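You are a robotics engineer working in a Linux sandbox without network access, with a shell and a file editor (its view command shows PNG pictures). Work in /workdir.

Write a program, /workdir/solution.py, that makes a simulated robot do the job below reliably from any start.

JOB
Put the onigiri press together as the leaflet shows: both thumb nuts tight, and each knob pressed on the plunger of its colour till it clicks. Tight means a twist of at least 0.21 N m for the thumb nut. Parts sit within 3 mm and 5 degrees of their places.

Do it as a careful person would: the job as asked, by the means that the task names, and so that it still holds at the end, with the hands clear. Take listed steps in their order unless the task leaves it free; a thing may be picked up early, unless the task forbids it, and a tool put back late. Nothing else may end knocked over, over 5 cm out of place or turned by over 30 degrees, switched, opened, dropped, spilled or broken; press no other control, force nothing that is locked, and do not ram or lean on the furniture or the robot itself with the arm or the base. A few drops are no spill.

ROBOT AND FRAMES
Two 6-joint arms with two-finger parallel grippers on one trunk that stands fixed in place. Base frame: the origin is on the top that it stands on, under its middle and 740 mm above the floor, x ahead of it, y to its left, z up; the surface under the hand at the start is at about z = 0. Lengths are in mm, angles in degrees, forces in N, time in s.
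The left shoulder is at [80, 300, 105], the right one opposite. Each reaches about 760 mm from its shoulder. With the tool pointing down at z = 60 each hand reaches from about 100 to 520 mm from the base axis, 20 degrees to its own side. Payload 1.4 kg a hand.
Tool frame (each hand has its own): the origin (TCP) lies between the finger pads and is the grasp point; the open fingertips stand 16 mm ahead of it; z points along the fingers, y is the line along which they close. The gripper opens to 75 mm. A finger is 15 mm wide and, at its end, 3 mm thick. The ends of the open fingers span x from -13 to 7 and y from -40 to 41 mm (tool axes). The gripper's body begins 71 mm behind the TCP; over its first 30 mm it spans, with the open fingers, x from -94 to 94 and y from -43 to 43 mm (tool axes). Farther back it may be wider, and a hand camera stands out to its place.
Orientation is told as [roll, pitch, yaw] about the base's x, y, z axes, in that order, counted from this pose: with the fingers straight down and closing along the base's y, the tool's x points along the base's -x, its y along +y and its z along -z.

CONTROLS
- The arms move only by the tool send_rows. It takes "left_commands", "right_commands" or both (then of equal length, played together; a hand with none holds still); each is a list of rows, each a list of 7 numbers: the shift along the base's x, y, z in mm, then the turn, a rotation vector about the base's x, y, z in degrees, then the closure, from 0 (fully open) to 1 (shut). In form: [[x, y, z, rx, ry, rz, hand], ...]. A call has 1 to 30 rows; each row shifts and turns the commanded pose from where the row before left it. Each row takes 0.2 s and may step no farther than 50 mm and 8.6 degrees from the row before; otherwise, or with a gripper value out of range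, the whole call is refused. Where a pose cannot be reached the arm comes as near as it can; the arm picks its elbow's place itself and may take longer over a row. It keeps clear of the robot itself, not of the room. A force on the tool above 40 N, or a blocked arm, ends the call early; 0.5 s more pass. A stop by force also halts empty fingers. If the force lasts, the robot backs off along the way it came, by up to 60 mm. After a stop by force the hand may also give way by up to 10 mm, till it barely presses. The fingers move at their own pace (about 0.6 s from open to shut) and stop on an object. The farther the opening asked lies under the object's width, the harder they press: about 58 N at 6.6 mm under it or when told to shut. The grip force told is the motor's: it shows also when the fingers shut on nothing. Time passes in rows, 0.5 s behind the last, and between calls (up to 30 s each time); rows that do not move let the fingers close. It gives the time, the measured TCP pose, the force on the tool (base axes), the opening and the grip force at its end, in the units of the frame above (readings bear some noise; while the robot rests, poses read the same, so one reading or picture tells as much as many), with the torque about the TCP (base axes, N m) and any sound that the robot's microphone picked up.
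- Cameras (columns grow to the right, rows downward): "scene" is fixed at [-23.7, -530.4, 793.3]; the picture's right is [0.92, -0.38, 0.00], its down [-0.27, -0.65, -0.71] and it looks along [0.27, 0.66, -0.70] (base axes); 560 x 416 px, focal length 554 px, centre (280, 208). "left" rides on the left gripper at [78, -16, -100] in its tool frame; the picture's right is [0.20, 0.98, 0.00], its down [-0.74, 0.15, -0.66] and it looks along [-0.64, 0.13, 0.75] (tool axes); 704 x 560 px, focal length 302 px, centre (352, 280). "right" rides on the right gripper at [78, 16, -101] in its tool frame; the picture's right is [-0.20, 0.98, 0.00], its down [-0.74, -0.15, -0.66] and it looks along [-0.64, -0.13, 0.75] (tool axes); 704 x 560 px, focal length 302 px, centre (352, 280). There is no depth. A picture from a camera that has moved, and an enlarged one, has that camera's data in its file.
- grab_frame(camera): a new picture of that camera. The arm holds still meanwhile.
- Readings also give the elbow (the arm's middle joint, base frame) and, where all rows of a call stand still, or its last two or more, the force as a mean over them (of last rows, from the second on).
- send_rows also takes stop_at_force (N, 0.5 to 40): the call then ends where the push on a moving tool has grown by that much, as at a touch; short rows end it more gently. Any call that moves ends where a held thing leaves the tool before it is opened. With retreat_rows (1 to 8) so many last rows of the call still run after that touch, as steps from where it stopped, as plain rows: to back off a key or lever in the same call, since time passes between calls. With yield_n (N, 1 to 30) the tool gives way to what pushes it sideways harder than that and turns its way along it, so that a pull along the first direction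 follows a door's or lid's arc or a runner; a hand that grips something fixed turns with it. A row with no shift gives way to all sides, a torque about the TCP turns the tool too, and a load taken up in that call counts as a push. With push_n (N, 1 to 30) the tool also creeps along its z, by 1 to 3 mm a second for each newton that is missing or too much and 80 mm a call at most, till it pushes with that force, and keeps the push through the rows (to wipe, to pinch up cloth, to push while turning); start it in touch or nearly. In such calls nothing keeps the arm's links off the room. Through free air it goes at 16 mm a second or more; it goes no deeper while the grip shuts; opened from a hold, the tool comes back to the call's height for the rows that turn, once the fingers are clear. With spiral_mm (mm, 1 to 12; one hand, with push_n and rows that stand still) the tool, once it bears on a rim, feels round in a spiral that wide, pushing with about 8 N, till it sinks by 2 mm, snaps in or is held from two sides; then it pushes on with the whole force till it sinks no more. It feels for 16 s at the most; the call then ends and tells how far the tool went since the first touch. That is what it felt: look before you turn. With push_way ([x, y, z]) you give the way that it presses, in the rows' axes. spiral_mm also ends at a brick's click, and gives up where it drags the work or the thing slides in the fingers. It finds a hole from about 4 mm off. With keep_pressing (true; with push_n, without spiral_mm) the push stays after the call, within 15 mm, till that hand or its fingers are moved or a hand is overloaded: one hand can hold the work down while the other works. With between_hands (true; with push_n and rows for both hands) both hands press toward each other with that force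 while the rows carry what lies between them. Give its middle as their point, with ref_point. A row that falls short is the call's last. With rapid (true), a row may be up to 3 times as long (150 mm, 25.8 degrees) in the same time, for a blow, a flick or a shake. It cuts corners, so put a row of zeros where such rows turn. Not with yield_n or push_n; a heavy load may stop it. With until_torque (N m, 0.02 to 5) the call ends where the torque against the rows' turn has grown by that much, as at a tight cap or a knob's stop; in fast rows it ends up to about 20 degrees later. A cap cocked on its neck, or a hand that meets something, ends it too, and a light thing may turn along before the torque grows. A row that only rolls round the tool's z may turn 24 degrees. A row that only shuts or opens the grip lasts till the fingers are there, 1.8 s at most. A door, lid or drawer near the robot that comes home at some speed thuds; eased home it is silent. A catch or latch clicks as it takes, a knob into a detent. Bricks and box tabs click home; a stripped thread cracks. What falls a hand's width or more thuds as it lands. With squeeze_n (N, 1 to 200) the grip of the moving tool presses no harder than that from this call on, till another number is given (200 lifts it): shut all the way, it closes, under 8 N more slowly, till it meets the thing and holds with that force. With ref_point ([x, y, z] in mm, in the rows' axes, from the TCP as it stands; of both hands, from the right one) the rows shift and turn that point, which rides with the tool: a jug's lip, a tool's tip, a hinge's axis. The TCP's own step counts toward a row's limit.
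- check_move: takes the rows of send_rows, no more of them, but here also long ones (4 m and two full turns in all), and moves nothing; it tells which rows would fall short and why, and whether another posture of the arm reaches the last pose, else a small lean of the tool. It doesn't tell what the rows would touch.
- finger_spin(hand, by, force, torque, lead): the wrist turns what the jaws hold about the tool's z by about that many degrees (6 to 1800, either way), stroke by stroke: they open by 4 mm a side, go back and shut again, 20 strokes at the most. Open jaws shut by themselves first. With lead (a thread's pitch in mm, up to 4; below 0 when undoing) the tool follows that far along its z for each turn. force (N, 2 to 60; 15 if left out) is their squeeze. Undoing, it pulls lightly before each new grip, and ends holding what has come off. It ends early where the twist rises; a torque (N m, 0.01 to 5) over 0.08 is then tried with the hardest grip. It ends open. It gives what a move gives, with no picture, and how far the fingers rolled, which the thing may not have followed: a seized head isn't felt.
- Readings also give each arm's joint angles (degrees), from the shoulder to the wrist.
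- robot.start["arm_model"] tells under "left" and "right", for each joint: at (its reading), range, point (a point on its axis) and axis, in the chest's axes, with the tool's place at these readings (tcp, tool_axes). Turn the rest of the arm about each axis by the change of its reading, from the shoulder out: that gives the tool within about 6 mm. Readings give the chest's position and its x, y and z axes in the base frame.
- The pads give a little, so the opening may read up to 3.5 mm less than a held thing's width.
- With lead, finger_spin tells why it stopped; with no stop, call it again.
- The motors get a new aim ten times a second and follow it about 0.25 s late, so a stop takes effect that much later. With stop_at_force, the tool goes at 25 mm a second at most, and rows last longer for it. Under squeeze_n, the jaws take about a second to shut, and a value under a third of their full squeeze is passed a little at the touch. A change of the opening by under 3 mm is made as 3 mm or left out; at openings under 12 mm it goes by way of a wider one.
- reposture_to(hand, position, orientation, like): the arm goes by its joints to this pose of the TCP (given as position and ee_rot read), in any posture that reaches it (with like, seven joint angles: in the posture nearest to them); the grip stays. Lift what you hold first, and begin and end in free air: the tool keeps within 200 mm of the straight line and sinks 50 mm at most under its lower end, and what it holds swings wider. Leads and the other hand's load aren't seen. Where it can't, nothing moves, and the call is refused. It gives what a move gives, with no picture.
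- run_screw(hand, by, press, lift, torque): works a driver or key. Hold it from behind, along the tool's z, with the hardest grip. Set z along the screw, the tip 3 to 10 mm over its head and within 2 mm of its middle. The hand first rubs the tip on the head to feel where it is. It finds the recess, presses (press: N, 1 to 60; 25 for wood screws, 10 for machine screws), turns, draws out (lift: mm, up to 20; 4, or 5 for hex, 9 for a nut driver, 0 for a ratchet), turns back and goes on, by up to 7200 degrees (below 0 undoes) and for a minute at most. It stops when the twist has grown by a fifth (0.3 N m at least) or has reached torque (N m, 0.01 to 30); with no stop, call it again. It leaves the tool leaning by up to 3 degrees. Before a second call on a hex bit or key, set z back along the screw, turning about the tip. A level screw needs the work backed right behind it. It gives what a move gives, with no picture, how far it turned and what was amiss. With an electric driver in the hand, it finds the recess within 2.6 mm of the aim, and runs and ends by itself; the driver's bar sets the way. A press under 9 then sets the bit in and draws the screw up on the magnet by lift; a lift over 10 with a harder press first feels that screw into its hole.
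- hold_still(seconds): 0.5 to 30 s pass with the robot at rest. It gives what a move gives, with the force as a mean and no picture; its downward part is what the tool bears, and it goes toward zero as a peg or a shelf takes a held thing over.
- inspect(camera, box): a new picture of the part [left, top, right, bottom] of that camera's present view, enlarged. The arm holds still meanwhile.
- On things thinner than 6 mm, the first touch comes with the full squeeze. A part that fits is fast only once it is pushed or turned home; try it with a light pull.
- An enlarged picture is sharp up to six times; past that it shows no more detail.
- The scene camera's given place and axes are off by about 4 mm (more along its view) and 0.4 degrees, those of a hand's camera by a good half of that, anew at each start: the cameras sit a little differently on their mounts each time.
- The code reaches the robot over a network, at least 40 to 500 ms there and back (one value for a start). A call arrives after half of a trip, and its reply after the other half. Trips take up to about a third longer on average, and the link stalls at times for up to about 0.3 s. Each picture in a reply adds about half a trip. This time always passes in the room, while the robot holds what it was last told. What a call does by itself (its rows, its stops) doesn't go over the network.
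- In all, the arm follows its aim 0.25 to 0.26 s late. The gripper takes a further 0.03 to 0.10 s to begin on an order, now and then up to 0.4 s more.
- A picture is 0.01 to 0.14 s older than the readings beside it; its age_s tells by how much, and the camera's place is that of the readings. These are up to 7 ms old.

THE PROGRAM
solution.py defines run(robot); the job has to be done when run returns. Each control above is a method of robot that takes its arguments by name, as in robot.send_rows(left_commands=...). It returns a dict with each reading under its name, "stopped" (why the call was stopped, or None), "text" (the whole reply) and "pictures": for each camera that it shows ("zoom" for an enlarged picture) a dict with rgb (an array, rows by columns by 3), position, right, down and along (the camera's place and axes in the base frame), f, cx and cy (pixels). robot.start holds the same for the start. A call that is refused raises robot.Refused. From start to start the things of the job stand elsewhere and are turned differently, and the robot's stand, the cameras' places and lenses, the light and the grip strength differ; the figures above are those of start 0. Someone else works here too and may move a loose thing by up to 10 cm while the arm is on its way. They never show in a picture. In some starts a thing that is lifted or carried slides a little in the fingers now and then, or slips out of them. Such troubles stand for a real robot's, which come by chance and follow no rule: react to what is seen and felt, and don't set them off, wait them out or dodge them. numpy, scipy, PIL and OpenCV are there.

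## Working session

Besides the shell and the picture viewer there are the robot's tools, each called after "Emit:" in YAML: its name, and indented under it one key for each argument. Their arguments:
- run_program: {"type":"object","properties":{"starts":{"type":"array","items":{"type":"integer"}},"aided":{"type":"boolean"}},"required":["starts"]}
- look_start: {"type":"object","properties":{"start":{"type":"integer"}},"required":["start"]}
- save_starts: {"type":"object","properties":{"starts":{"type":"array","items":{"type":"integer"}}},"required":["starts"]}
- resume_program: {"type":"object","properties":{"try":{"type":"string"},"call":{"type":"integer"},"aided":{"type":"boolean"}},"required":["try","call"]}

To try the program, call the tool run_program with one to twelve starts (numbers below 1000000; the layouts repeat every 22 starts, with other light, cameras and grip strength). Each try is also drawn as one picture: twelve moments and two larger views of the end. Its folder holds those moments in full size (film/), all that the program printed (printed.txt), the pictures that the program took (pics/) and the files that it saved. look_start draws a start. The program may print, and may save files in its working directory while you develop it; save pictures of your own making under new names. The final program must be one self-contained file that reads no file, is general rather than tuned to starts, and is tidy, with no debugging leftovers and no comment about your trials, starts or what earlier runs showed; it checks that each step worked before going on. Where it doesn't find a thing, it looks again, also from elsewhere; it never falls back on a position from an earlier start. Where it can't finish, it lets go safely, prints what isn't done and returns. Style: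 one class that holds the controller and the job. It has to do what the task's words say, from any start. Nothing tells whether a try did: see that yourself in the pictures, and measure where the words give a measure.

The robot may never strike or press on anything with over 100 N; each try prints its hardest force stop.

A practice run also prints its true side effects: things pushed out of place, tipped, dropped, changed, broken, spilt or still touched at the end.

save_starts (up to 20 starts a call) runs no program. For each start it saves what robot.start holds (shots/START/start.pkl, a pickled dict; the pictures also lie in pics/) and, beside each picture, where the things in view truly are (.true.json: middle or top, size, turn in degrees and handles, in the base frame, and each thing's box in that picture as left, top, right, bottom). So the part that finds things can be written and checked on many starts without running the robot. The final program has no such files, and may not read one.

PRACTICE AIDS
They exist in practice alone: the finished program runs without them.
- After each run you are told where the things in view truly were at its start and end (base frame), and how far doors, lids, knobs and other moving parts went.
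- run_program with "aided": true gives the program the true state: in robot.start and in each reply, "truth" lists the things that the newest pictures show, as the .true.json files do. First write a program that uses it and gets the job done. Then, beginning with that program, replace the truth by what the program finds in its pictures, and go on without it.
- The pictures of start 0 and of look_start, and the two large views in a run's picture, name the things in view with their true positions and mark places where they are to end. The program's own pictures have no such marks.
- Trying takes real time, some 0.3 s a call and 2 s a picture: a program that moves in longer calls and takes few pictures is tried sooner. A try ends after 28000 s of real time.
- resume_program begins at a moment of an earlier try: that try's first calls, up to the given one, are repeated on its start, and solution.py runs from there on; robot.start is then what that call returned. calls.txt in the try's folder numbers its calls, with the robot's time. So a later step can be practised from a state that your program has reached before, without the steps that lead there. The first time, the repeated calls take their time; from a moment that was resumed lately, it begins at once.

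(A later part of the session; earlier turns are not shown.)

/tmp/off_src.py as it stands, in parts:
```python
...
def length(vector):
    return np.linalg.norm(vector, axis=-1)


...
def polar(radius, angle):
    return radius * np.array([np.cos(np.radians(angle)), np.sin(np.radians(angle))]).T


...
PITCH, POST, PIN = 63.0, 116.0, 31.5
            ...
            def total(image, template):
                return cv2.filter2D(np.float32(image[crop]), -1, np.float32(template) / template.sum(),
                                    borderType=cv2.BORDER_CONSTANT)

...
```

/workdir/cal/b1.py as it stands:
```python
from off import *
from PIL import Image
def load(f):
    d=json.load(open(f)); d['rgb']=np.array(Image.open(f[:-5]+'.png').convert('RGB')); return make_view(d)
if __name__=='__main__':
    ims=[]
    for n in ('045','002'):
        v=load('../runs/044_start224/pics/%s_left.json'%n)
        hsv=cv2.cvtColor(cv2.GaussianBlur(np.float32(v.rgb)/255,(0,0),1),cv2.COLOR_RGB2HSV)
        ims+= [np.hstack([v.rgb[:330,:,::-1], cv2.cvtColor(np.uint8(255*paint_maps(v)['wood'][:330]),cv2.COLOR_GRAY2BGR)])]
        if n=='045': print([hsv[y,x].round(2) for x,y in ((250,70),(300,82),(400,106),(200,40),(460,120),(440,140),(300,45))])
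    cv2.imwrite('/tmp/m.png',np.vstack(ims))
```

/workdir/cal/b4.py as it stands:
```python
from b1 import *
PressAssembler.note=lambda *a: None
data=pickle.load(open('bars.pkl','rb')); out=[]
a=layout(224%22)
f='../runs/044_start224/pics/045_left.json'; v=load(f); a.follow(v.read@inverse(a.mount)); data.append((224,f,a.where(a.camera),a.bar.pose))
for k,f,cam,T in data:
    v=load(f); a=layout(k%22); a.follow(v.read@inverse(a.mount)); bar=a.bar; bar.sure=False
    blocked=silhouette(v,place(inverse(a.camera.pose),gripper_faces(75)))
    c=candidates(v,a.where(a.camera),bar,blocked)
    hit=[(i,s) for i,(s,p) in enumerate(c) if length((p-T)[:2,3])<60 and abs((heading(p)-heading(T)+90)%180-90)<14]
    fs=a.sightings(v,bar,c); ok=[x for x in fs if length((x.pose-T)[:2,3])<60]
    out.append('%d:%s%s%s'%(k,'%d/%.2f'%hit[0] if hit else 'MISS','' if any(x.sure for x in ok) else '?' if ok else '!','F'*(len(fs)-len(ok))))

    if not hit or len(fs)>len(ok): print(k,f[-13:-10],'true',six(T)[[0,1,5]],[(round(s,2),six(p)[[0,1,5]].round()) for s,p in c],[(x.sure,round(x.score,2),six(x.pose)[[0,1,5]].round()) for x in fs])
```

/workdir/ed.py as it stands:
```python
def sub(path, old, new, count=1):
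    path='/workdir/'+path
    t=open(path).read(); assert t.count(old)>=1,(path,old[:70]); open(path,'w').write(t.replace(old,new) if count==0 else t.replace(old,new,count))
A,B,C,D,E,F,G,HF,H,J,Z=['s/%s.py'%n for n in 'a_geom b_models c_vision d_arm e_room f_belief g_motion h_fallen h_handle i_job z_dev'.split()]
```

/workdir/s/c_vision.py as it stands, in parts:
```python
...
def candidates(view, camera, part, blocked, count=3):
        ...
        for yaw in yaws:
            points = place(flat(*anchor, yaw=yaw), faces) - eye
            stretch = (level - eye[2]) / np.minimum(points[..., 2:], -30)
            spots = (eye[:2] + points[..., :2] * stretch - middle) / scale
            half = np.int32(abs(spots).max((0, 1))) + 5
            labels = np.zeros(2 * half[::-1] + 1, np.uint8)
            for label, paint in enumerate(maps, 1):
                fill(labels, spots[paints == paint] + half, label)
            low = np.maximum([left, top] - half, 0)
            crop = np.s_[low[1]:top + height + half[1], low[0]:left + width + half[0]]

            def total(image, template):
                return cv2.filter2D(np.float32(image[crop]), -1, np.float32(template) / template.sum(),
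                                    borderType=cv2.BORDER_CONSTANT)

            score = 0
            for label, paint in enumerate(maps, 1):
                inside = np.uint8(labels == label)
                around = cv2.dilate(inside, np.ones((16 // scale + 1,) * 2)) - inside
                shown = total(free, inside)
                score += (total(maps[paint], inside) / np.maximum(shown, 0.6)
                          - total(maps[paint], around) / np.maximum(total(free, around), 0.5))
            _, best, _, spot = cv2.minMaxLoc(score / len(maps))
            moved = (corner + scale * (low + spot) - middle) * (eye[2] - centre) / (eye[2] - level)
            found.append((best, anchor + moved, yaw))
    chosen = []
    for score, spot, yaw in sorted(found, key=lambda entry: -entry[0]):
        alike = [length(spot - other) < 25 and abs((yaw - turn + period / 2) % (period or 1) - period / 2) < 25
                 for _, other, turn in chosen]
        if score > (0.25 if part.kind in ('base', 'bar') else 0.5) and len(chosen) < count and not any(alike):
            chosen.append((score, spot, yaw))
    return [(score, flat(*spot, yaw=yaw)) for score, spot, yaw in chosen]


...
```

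```bash
cd /workdir; python3 - <<'E'
from ed import *
sub(C,'''                score += (total(maps[paint], inside) / np.maximum(shown, 0.6)
                          - total(maps[paint], around) / np.maximum(total(free, around), 0.5))
''','''                flanks = [around * (side * across > 0) for side in (-1, 1)] if part.kind == 'bar' else [around]
                score += total(maps[paint], inside) / np.maximum(shown, 0.6) - np.max(
                    [total(maps[paint], flank) / np.maximum(total(free, flank), 0.5) for flank in flanks], 0)
''')
sub(C,'''            low = np.maximum([left, top] - half, 0)
''','''            across = (np.indices(labels.shape[::-1]).T - half) @ polar(1, yaw + 90)
            low = np.maximum([left, top] - half, 0)
''')
sub(C,'''        if score > (0.25 if part.kind in ('base', 'bar') else 0.5) and len(chosen) < count and not any(alike):''','''        if score > {'bar': 0.12, 'base': 0.25}.get(part.kind, 0.5) and len(chosen) < count and not any(alike):''')
E
cd cal; sed -i 's/^    if not hit or len(fs)>len(ok): print/    if not hit or any(x.sure for x in fs if not any(x is y for y in ok)): print/' b4.py; echo "print(' '.join(out))" >> b4.py; python3 b4.py | sed 's/array//g; s/np.float[0-9]*//g; s/  */ /g' | cut -c1-900
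```

```text
126 011 true [540. 170. -91.] [(0.55, ([661., 495., 44.])), (0.38, ([636., 471., 36.])), (0.34, ([575., 430., 32.]))] []
202 005 true [520. 177. -88.] [(0.3, ([298., 200., 92.])), (0.26, ([290., 253., 100.])), (0.2, ([595., 485., 12.]))] []
202 022 true [520. 177. -88.] [(0.3, ([205., 457., 8.])), (0.24, ([360., 584., 104.])), (0.24, ([352., 465., 0.]))] []
216 015 true [540. 370. -91.] [(0.24, ([323., 519., 4.])), (0.23, ([539., 572., 24.])), (0.22, ([453., 535., 16.]))] []
224 006 true [520. 177. -88.] [(0.3, ([577., 92., 104.])), (0.28, ([586., 68., 108.])), (0.23, ([598., 109., 160.]))] []
224 012 true [520. 177. -88.] [(0.31, ([246., 469., 4.])), (0.29, ([205., 461., 8.])), (0.25, ([283., 473., 12.]))] []
224 032 true [520. 177. -88.] [(0.49, ([527., 751., 68.])), (0.41, ([523., 787., 80.])), (0.33, ([201., 433., 4.]))] []
224 045 true [520. 177. -88.] [(0.33, ([657., 109., 92.])), (0.29, ([657., 56., 96.])), (0.29, ([202., 401., 4.]))] []
226 079 true [540. 370. -91.] [(0.25, ([562., 456., 36.])), (0.25, ([427., 322., 92.])), (0.24, ([395., 65., 120.]))] []
224 045 true [520. 177. -88.] [(0.33, ([657., 109., 92.])), (0.29, ([657., 56., 96.])), (0.29, ([202., 401., 4.]))] []
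122:0/0.40! 123:0/0.34 124:0/0.55 125:0/0.45 126:0/0.39 126:0/0.44 126:MISS! 127:0/0.52! 128:0/0.31? 129:2/0.43 130:0/0.49 138:0/0.27? 143:0/0.38 143:0/0.47 200:0/0.40 200:0/0.51? 202:MISS! 202:MISS! 203:0/0.38 203:0/0.37! 204:0/0.37 204:2/0.46? 206:0/0.46! 207:0/0.46 208:0/0.36F 209:0/0.39 210:0/0.40 211:0/0.34 212:0/0.47 213:0/0.41 214:0/0.39 214:0/0.37 214:1/0.38 215:0/0.44! 216:MISS! 216:2/0.19 217:1/0.38? 217:0/0.36? 218:0/0.38 219:0/0.41 220:0/0.50? 220:0/0.42? 220:0/0.49 221:0/0.38 222:0/0.35 222:0/0.45 223:0/0.37 223:0/0.37 223:0/0.39 223:0/0.26? 224:MISS! 224:MISS! 224:MISS! 224:MISS! 226:1/0.23! 226:MISS! 224:MISS!
```

```bash
cd /workdir; python3 - <<'E'
from ed import *
sub(C,'''                flanks = [around * (side * across > 0) for side in (-1, 1)] if part.kind == 'bar' else [around]
                score += total(maps[paint], inside) / np.maximum(shown, 0.6) - np.max(
                    [total(maps[paint], flank) / np.maximum(total(free, flank), 0.5) for flank in flanks], 0)
''','''                others = [around, holes] if part.kind == 'bar' else [around]
                score += total(maps[paint], inside) / np.maximum(shown, 0.6) - np.max(
                    [total(maps[paint], other) / np.maximum(total(free, other), 0.5) for other in others], 0)
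''')
sub(C,'''            across = (np.indices(labels.shape[::-1]).T - half) @ polar(1, yaw + 90)
''','''            offsets = scale * (np.indices(labels.shape[::-1]).T - half)
            holes = np.any([length(offsets - polar(x, yaw)) < 5 for x in (-PITCH, 0, PITCH)], 0)
''')
E
cd cal; python3 b4.py | sed 's/array//g; s/np.float[0-9]*//g; s/  */ /g' | cut -c1-900
```

```text
202 022 true [520. 177. -88.] [(0.22, ([409., 478., 4.])), (0.19, ([593., 110., 92.])), (0.16, ([172., 453., 8.]))] []
224 012 true [520. 177. -88.] [(0.21, ([529., 297., 16.])), (0.19, ([587., 165., 92.])), (0.18, ([431., 593., 144.]))] []
224 032 true [520. 177. -88.] [(0.21, ([597., 119., 156.])), (0.21, ([503., 849., 104.])), (0.21, ([ 291., -121., 136.]))] []
122:0/0.40! 123:0/0.44 124:0/0.52 125:0/0.47 126:0/0.44 126:0/0.47 126:0/0.42 127:0/0.41? 128:0/0.35 129:0/0.39 130:0/0.41 138:0/0.29? 143:0/0.44 143:0/0.48 200:0/0.42 200:0/0.51? 202:0/0.26! 202:MISS! 203:0/0.42 203:0/0.39! 204:0/0.45 204:0/0.35? 206:1/0.23! 207:0/0.47 208:0/0.41 209:0/0.44 210:0/0.44 211:0/0.45 212:0/0.44 213:0/0.42 214:0/0.47 214:0/0.42 214:0/0.27 215:0/0.41! 216:0/0.30? 216:0/0.32 217:0/0.42? 217:0/0.38! 218:0/0.48 219:0/0.44! 220:0/0.40! 220:0/0.40? 220:0/0.49 221:0/0.42 222:0/0.36 222:0/0.45! 223:0/0.39 223:0/0.38F 223:0/0.39 223:0/0.20! 224:1/0.18! 224:MISS! 224:MISS! 224:0/0.33? 226:0/0.33? 226:0/0.33! 224:0/0.33?
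```

```bash
cd /workdir; wc -l s/*.py; cat build.sh go.sh
```

```text
   101 s/a_geom.py
   187 s/b_models.py
   359 s/c_vision.py
   102 s/d_arm.py
   122 s/e_room.py
   283 s/f_belief.py
   296 s/g_motion.py
   102 s/h_fallen.py
   341 s/h_handle.py
   337 s/i_job.py
     4 s/y_run.py
    59 s/z_dev.py
  2293 total
#!/bin/bash
# ./build.sh x/foo.py -> dev build with that script ; ./build.sh -> final build
cd /workdir
if [ -n "$1" ]; then cat s/[a-x]_*.py s/z_dev.py $1 > solution.py; else cat s/[a-y]_*.py | grep -v -e '# DEV$' -e '^ *self.said(' > solution.py; fi
python3 -m py_compile solution.py && wc -l solution.py
#!/bin/bash
# ./go.sh [RUN/checkpoint] -> dev build of the full job
cd /workdir; ./build.sh x/full.py >/dev/null; echo "FROM = '$1'" >> solution.py
[ -n "$1" ] && grep "CHECKPOINT ${1#*/} " runs/${1%/*}/log.txt | tail -1
```

```bash
cd /workdir; cat s/a_geom.py s/b_models.py
```

```text
"""Puts the onigiri press together with the left arm and its hand camera.

Lengths are in mm and angles in degrees. A pose is a 4 x 4 matrix, and a twist is six numbers: a
shift and a rotation vector, both in the axes of the pose that it changes.
"""
import re
from collections import Counter
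from itertools import product
from types import SimpleNamespace as Record

import cv2
import numpy as np
from scipy.ndimage import gaussian_filter
from scipy.spatial import KDTree
from scipy.spatial.transform import Rotation

cv2.setNumThreads(1)

DOWN = np.diag([-1.0, 1.0, -1.0])
UP = np.array([0.0, 0.0, 1.0])


# ---------------------------------------------------------------- poses

def frame(shift=(0, 0, 0), turn=(0, 0, 0)):
    """The pose with this origin and this rotation vector or rotation matrix."""
    pose, turn = np.eye(4), np.asarray(turn, float)
    pose[:3, :3] = turn if turn.ndim == 2 else cv2.Rodrigues(np.radians(turn))[0]
    pose[:3, 3] = shift
    return pose


def flat(x=0, y=0, z=0, yaw=0):
    return frame((x, y, z), (0, 0, yaw))


def twisted(twist):
    return frame(twist[:3], twist[3:])


def inverse(pose):
    return frame(-pose[:3, 3] @ pose[:3, :3], pose[:3, :3].T)


def rotation_vector(matrix):
    return Rotation.from_matrix(matrix).as_rotvec(degrees=True)


def gap(start, end):
    """The twist that leads from one pose to the other."""
    step = inverse(start) @ end
    return np.r_[step[:3, 3], rotation_vector(step[:3, :3])]


def adjoint(pose):
    """Turns a twist in the pose's own axes into one in the axes that the pose is given in."""
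    turn = pose[:3, :3]
    lever = np.radians(np.cross(pose[:3, 3], turn.T).T)
    return np.block([[turn, lever], [np.zeros((3, 3)), turn]])


def place(pose, points):
    return np.asarray(points, float) @ pose[:3, :3].T + pose[:3, 3]


def length(vector):
    return np.linalg.norm(vector, axis=-1)


def unit(vector):
    return vector / (length(vector)[..., None] + 1e-12)


def heading(pose):
    return np.degrees(np.arctan2(pose[1, 0], pose[0, 0]))


def lean(pose):
    """The angle between the pose's z axis and the vertical."""
    return np.degrees(np.arccos(np.clip(pose[2, 2], -1, 1)))


def settled(pose):
    """Where a part that is let go on the table comes to rest: upright, unless it leans far over."""
    if lean(pose) > 45:
        return pose
    upright = frame(turn=lean(pose) * unit(np.cross(pose[:3, 2], UP))) @ pose
    return flat(*pose[:2, 3], yaw=heading(upright))


def polar(radius, angle):
    return radius * np.array([np.cos(np.radians(angle)), np.sin(np.radians(angle))]).T


def straight(start, end, shift=10, turn=4):
    """Evenly spaced poses after start up to end."""
    step = gap(start, end)
    count = int(max(length(step[:3]) / shift, length(step[3:]) / turn)) + 1
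    return [start @ twisted(step * (i + 1) / count) for i in range(count)]


# ---------------------------------------------------------------- shapes of the parts

COLOURS = {'heart': 'pink', 'triangle': 'yellow', 'round': 'green'}
PITCH, POST, PIN = 63.0, 116.0, 31.5
SLAB_TOP, SHOULDER, THREAD_TOP = 20.0, 90.8, 114.0
PLATE_TOP, STUD_TOP, RING_TOP, STEM_TOP = 10.7, 17.0, 36.0, 90.0
BAR_TOP, NUT_TOP, KNOB_TOP = 11.0, 18.0, 29.7
NUT_LEAD_IN, KNOB_BORE = 4.2, 14.0
TIGHT = 0.5  # N m as the motors read it, the joints' friction included

# The kinds of parts in the leaflet's order, and how far each slides down into its place.
ENTRIES = {'plate': 10, 'ring': 6.5, 'plunger': 29.6, 'bar': 37, 'nut': NUT_LEAD_IN, 'knob': KNOB_BORE}


def arc(centre, radius, first, last, count):
    return centre + polar(radius, np.linspace(first, last, count))


def circle(radius, count=24):
    return polar(radius, np.arange(count) * 360 / count)


def rectangle(x, y):
    return np.array([[x, -y], [x, y], [-x, y], [-x, -y]], float)


def lobes(shape):
    """The circles (x, y, radius) at the corners of a plunger's foot."""
    if shape == 'round':
        return [(0, 0, 21.0)]
    if shape == 'triangle':
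        return [(*polar(16.04, angle), 8.54) for angle in (-30, 90, 210)]
    return [(0, -15.74, 4.8), (10.3, 7.93, 12.13), (-10.3, 7.93, 12.13)]


def outline(shape, margin):
    """The outline of a plunger's foot, widened by the margin."""
    corners = [((x, y), radius + margin) for x, y, radius in lobes(shape)]
    if shape == 'round':
        return circle(corners[0][1], 32)
    if shape == 'triangle':
        return np.vstack([arc(*corner, first, first + 120, 8)
                          for corner, first in zip(corners, (-90, 30, 150))])
    tip, lobe = corners[:2]
    notch = np.degrees(np.arccos(-min(lobe[0][0] / lobe[1], 0.999)))
    half = np.vstack([arc(*tip, -90, -40, 4), arc(*lobe, -40, notch, 12)])
    return np.vstack([half, (half * [-1, 1])[-2:0:-1]])


def solid(sections, paint, x=0, tube=False):
    """The mesh through (outline, height) sections; an edge is two ends and two face normals."""
    ring = np.array([np.c_[points + [x, 0], np.full(len(points), z)] for points, z in sections])
    if tube:
        ring = np.concatenate([ring, ring[:1]])
    else:
        ring = np.concatenate([0 * ring[:1] + ring[0].mean(0), ring, 0 * ring[:1] + ring[-1].mean(0)])
    onward = np.roll(ring, -1, 1)
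    normal = unit(np.cross(onward[1:] - ring[:-1], ring[1:] - onward[:-1]))
    faces = np.concatenate([np.stack([ring[:-1], onward[:-1], onward[1:]], 2),
                            np.stack([ring[:-1], onward[1:], ring[1:]], 2)]).reshape(-1, 3, 3)
    level = np.stack([ring[:-1], onward[:-1], np.roll(normal, 1, 0), normal], 2)
    upright = np.stack([ring[:-1], ring[1:], np.roll(normal, 1, 1), normal], 2)
    edges = np.concatenate([level, upright] if tube else [level[1:], upright[1:-1]])
    return Record(faces=faces, paint=np.full(len(faces), paint), edges=edges.reshape(-1, 4, 3))


def lathe(profile, paint, x=0, count=24):
    return solid([(circle(radius, count), z) for radius, z in profile], paint, x)


def prism(points, bottom, top, paint):
    return solid([(points, bottom), (points, top)], paint)


def hole(radius, x, z):
    rim = np.c_[circle(radius) + [x, 0], np.full(24, z)]
    onward = np.roll(rim, -1, 0)
    edges = np.stack([rim, onward, 0 * rim + UP, unit([x, 0, z] - (rim + onward) / 2)], 1)
    return Record(faces=np.zeros((0, 3, 3)), paint=np.full(0, ''), edges=edges)


def joined(*meshes):
    return Record(**{key: np.concatenate([vars(mesh)[key] for mesh in meshes])
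                     for key in ('faces', 'paint', 'edges')})


def block(x, y, bottom, top, radius=0, half=(0, 0)):
    """An upright box with round corners, for distances: middle, half sizes and corner radius."""
    return [x, y, (bottom + top) / 2, *half, (top - bottom) / 2, radius]


def shape_blocks(shape, margin, bottom, top, x=0):
    circles = lobes(shape) + ([] if shape == 'round' else [(0, 0, 16.5)])
    return [block(x + a, b, bottom, top, radius + margin) for a, b, radius in circles]


def base_model():
    meshes = [solid([(rectangle(134, 43), 3.4), (rectangle(134, 43), SLAB_TOP - 1.6),
                     (rectangle(132.4, 41.4), SLAB_TOP)], 'red')]
    blocks = [block(0, 0, 0, SLAB_TOP, half=(134, 43))]
    for side in (-1, 1):
        meshes += [lathe([(9, SLAB_TOP), (9, SHOULDER), (4, SHOULDER), (4, THREAD_TOP - 1.5),
                          (2.8, THREAD_TOP)], '', side * POST),
                   lathe([(3.4, SLAB_TOP), (3.4, SLAB_TOP + 5), (1.7, SLAB_TOP + 9)], '',
                         side * PIN, 12)]
        blocks += [block(side * POST, 0, 0, SHOULDER, 9), block(side * POST, 0, 0, THREAD_TOP, 4),
                   block(side * PIN, 0, 0, SLAB_TOP + 10, 4)]
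    return joined(*meshes), blocks


def plate_model():
    meshes = [prism(rectangle(98, 28), 0, PLATE_TOP, 'grey')]
    meshes += [hole(4.55, x, PLATE_TOP) for x in (-PIN, PIN)]
    blocks = [block(0, 0, 0, PLATE_TOP, half=(98, 28))]
    for shape, x in zip(COLOURS, (-PITCH, 0, PITCH)):
        steps = (0.1, PLATE_TOP), (0.1, 14.1), (-1.7, STUD_TOP)
        meshes.append(solid([(outline(shape, margin), z) for margin, z in steps], COLOURS[shape], x))
        blocks += shape_blocks(shape, 0, 0, STUD_TOP, x)
    return joined(*meshes), blocks


def ring_model(shape):
    steps = (4, 0), (4, RING_TOP), (2.7, RING_TOP), (1.2, RING_TOP - 6.8), (1.2, 0)
    mesh = solid([(outline(shape, margin), z) for margin, z in steps], COLOURS[shape], tube=True)
    return mesh, shape_blocks(shape, 4, 0, RING_TOP)


def plunger_model(shape):
    mesh = joined(prism(outline(shape, 0), 0, 6.1, COLOURS[shape]),
                  lathe([(6.05, 6.1), (6.05, 82.4), (2.7, STEM_TOP)], COLOURS[shape]))
    return mesh, shape_blocks(shape, 0, 0, 6.1) + [block(0, 0, 0, STEM_TOP, 6)]


def bar_model():
    mesh = joined(prism(rectangle(132, 16), 0, BAR_TOP, 'wood'),
                  *[hole(7.2, x, BAR_TOP) for x in (-PITCH, 0, PITCH)],
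                  *[hole(4.6, x, BAR_TOP) for x in (-POST, POST)])
    return mesh, [block(0, 0, 0, BAR_TOP, half=(132, 16))]


def nut_model():
    mesh = joined(lathe([(9, 0), (9, 6)], 'grey', count=16),
                  prism(circle(15.5, 8), 6, NUT_TOP, 'grey'), hole(4.25, 0, NUT_TOP))
    return mesh, [block(0, 0, 0, 6, 9), block(0, 0, 6, NUT_TOP, 15.5)]


def knob_model(shape):
    profile = (12, 0.5), (12, 13.8), (15.7, 18.3), (15.7, 25.4), (12, KNOB_TOP)
    mesh = lathe(profile, COLOURS[shape], count=32)
    return mesh, [block(0, 0, 0, 18, 12), block(0, 0, 18, KNOB_TOP, 15.5)]


def make_parts():
    """Every part by name. It looks the same after a turn by its period; 0 means any turn."""
    periods = {'heart': 360, 'triangle': 120, 'round': 0}
    table = [('base', 'base', None, 180, base_model()), ('mould plate', 'plate', None, 360, plate_model()),
             ('guide bar', 'bar', None, 180, bar_model())]
    for shape in COLOURS:
        table += [(shape + ' ring', 'ring', shape, periods[shape], ring_model(shape)),
                  (shape + ' plunger', 'plunger', shape, periods[shape], plunger_model(shape)),
                  (COLOURS[shape] + ' knob', 'knob', shape, 0, knob_model(shape))]
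    table += [(which + ' thumb nut', 'nut', None, 45, nut_model()) for which in ('first', 'second')]
    parts = {}
    for name, kind, shape, period, (mesh, blocks) in table:
        corners = np.unique(mesh.faces.reshape(-1, 3).round(2), axis=0)
        parts[name] = Record(name=name, kind=kind, shape=shape, period=period, mesh=mesh,
                             blocks=np.array(blocks, float), corners=corners,
                             middle=UP * corners[:, 2].max() / 2, parent=None, pose=None, sure=False,
                             score=0, fast=False, fallen=False, seen=0, absence=0, doubts=0, came_from=None)
    return parts


def finger_sections(opening, side, margin=0):
    """One finger as (outline, z) sections in the tool's axes."""
    sections = []
    for z, back, thick in ((-50, -56, 24), (-6, -21, 8), (16 + margin, -5.5, 3)):
        middle = [(back + 6) / 2, side * (opening + thick) / 2]
        sections.append((rectangle((6 - back) / 2 + margin, thick / 2 + margin) + middle, z))
    return sections


def gripper_faces(opening):
    """Triangles that cover the gripper as its camera sees it, in the tool's axes."""
    body = prism(rectangle(52, max(opening / 2 + 28, 48)) - [42, 0], -95, -48, '')
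    return joined(body, *[solid(finger_sections(opening, side, 1.5), '') for side in (-1, 1)]).faces
```

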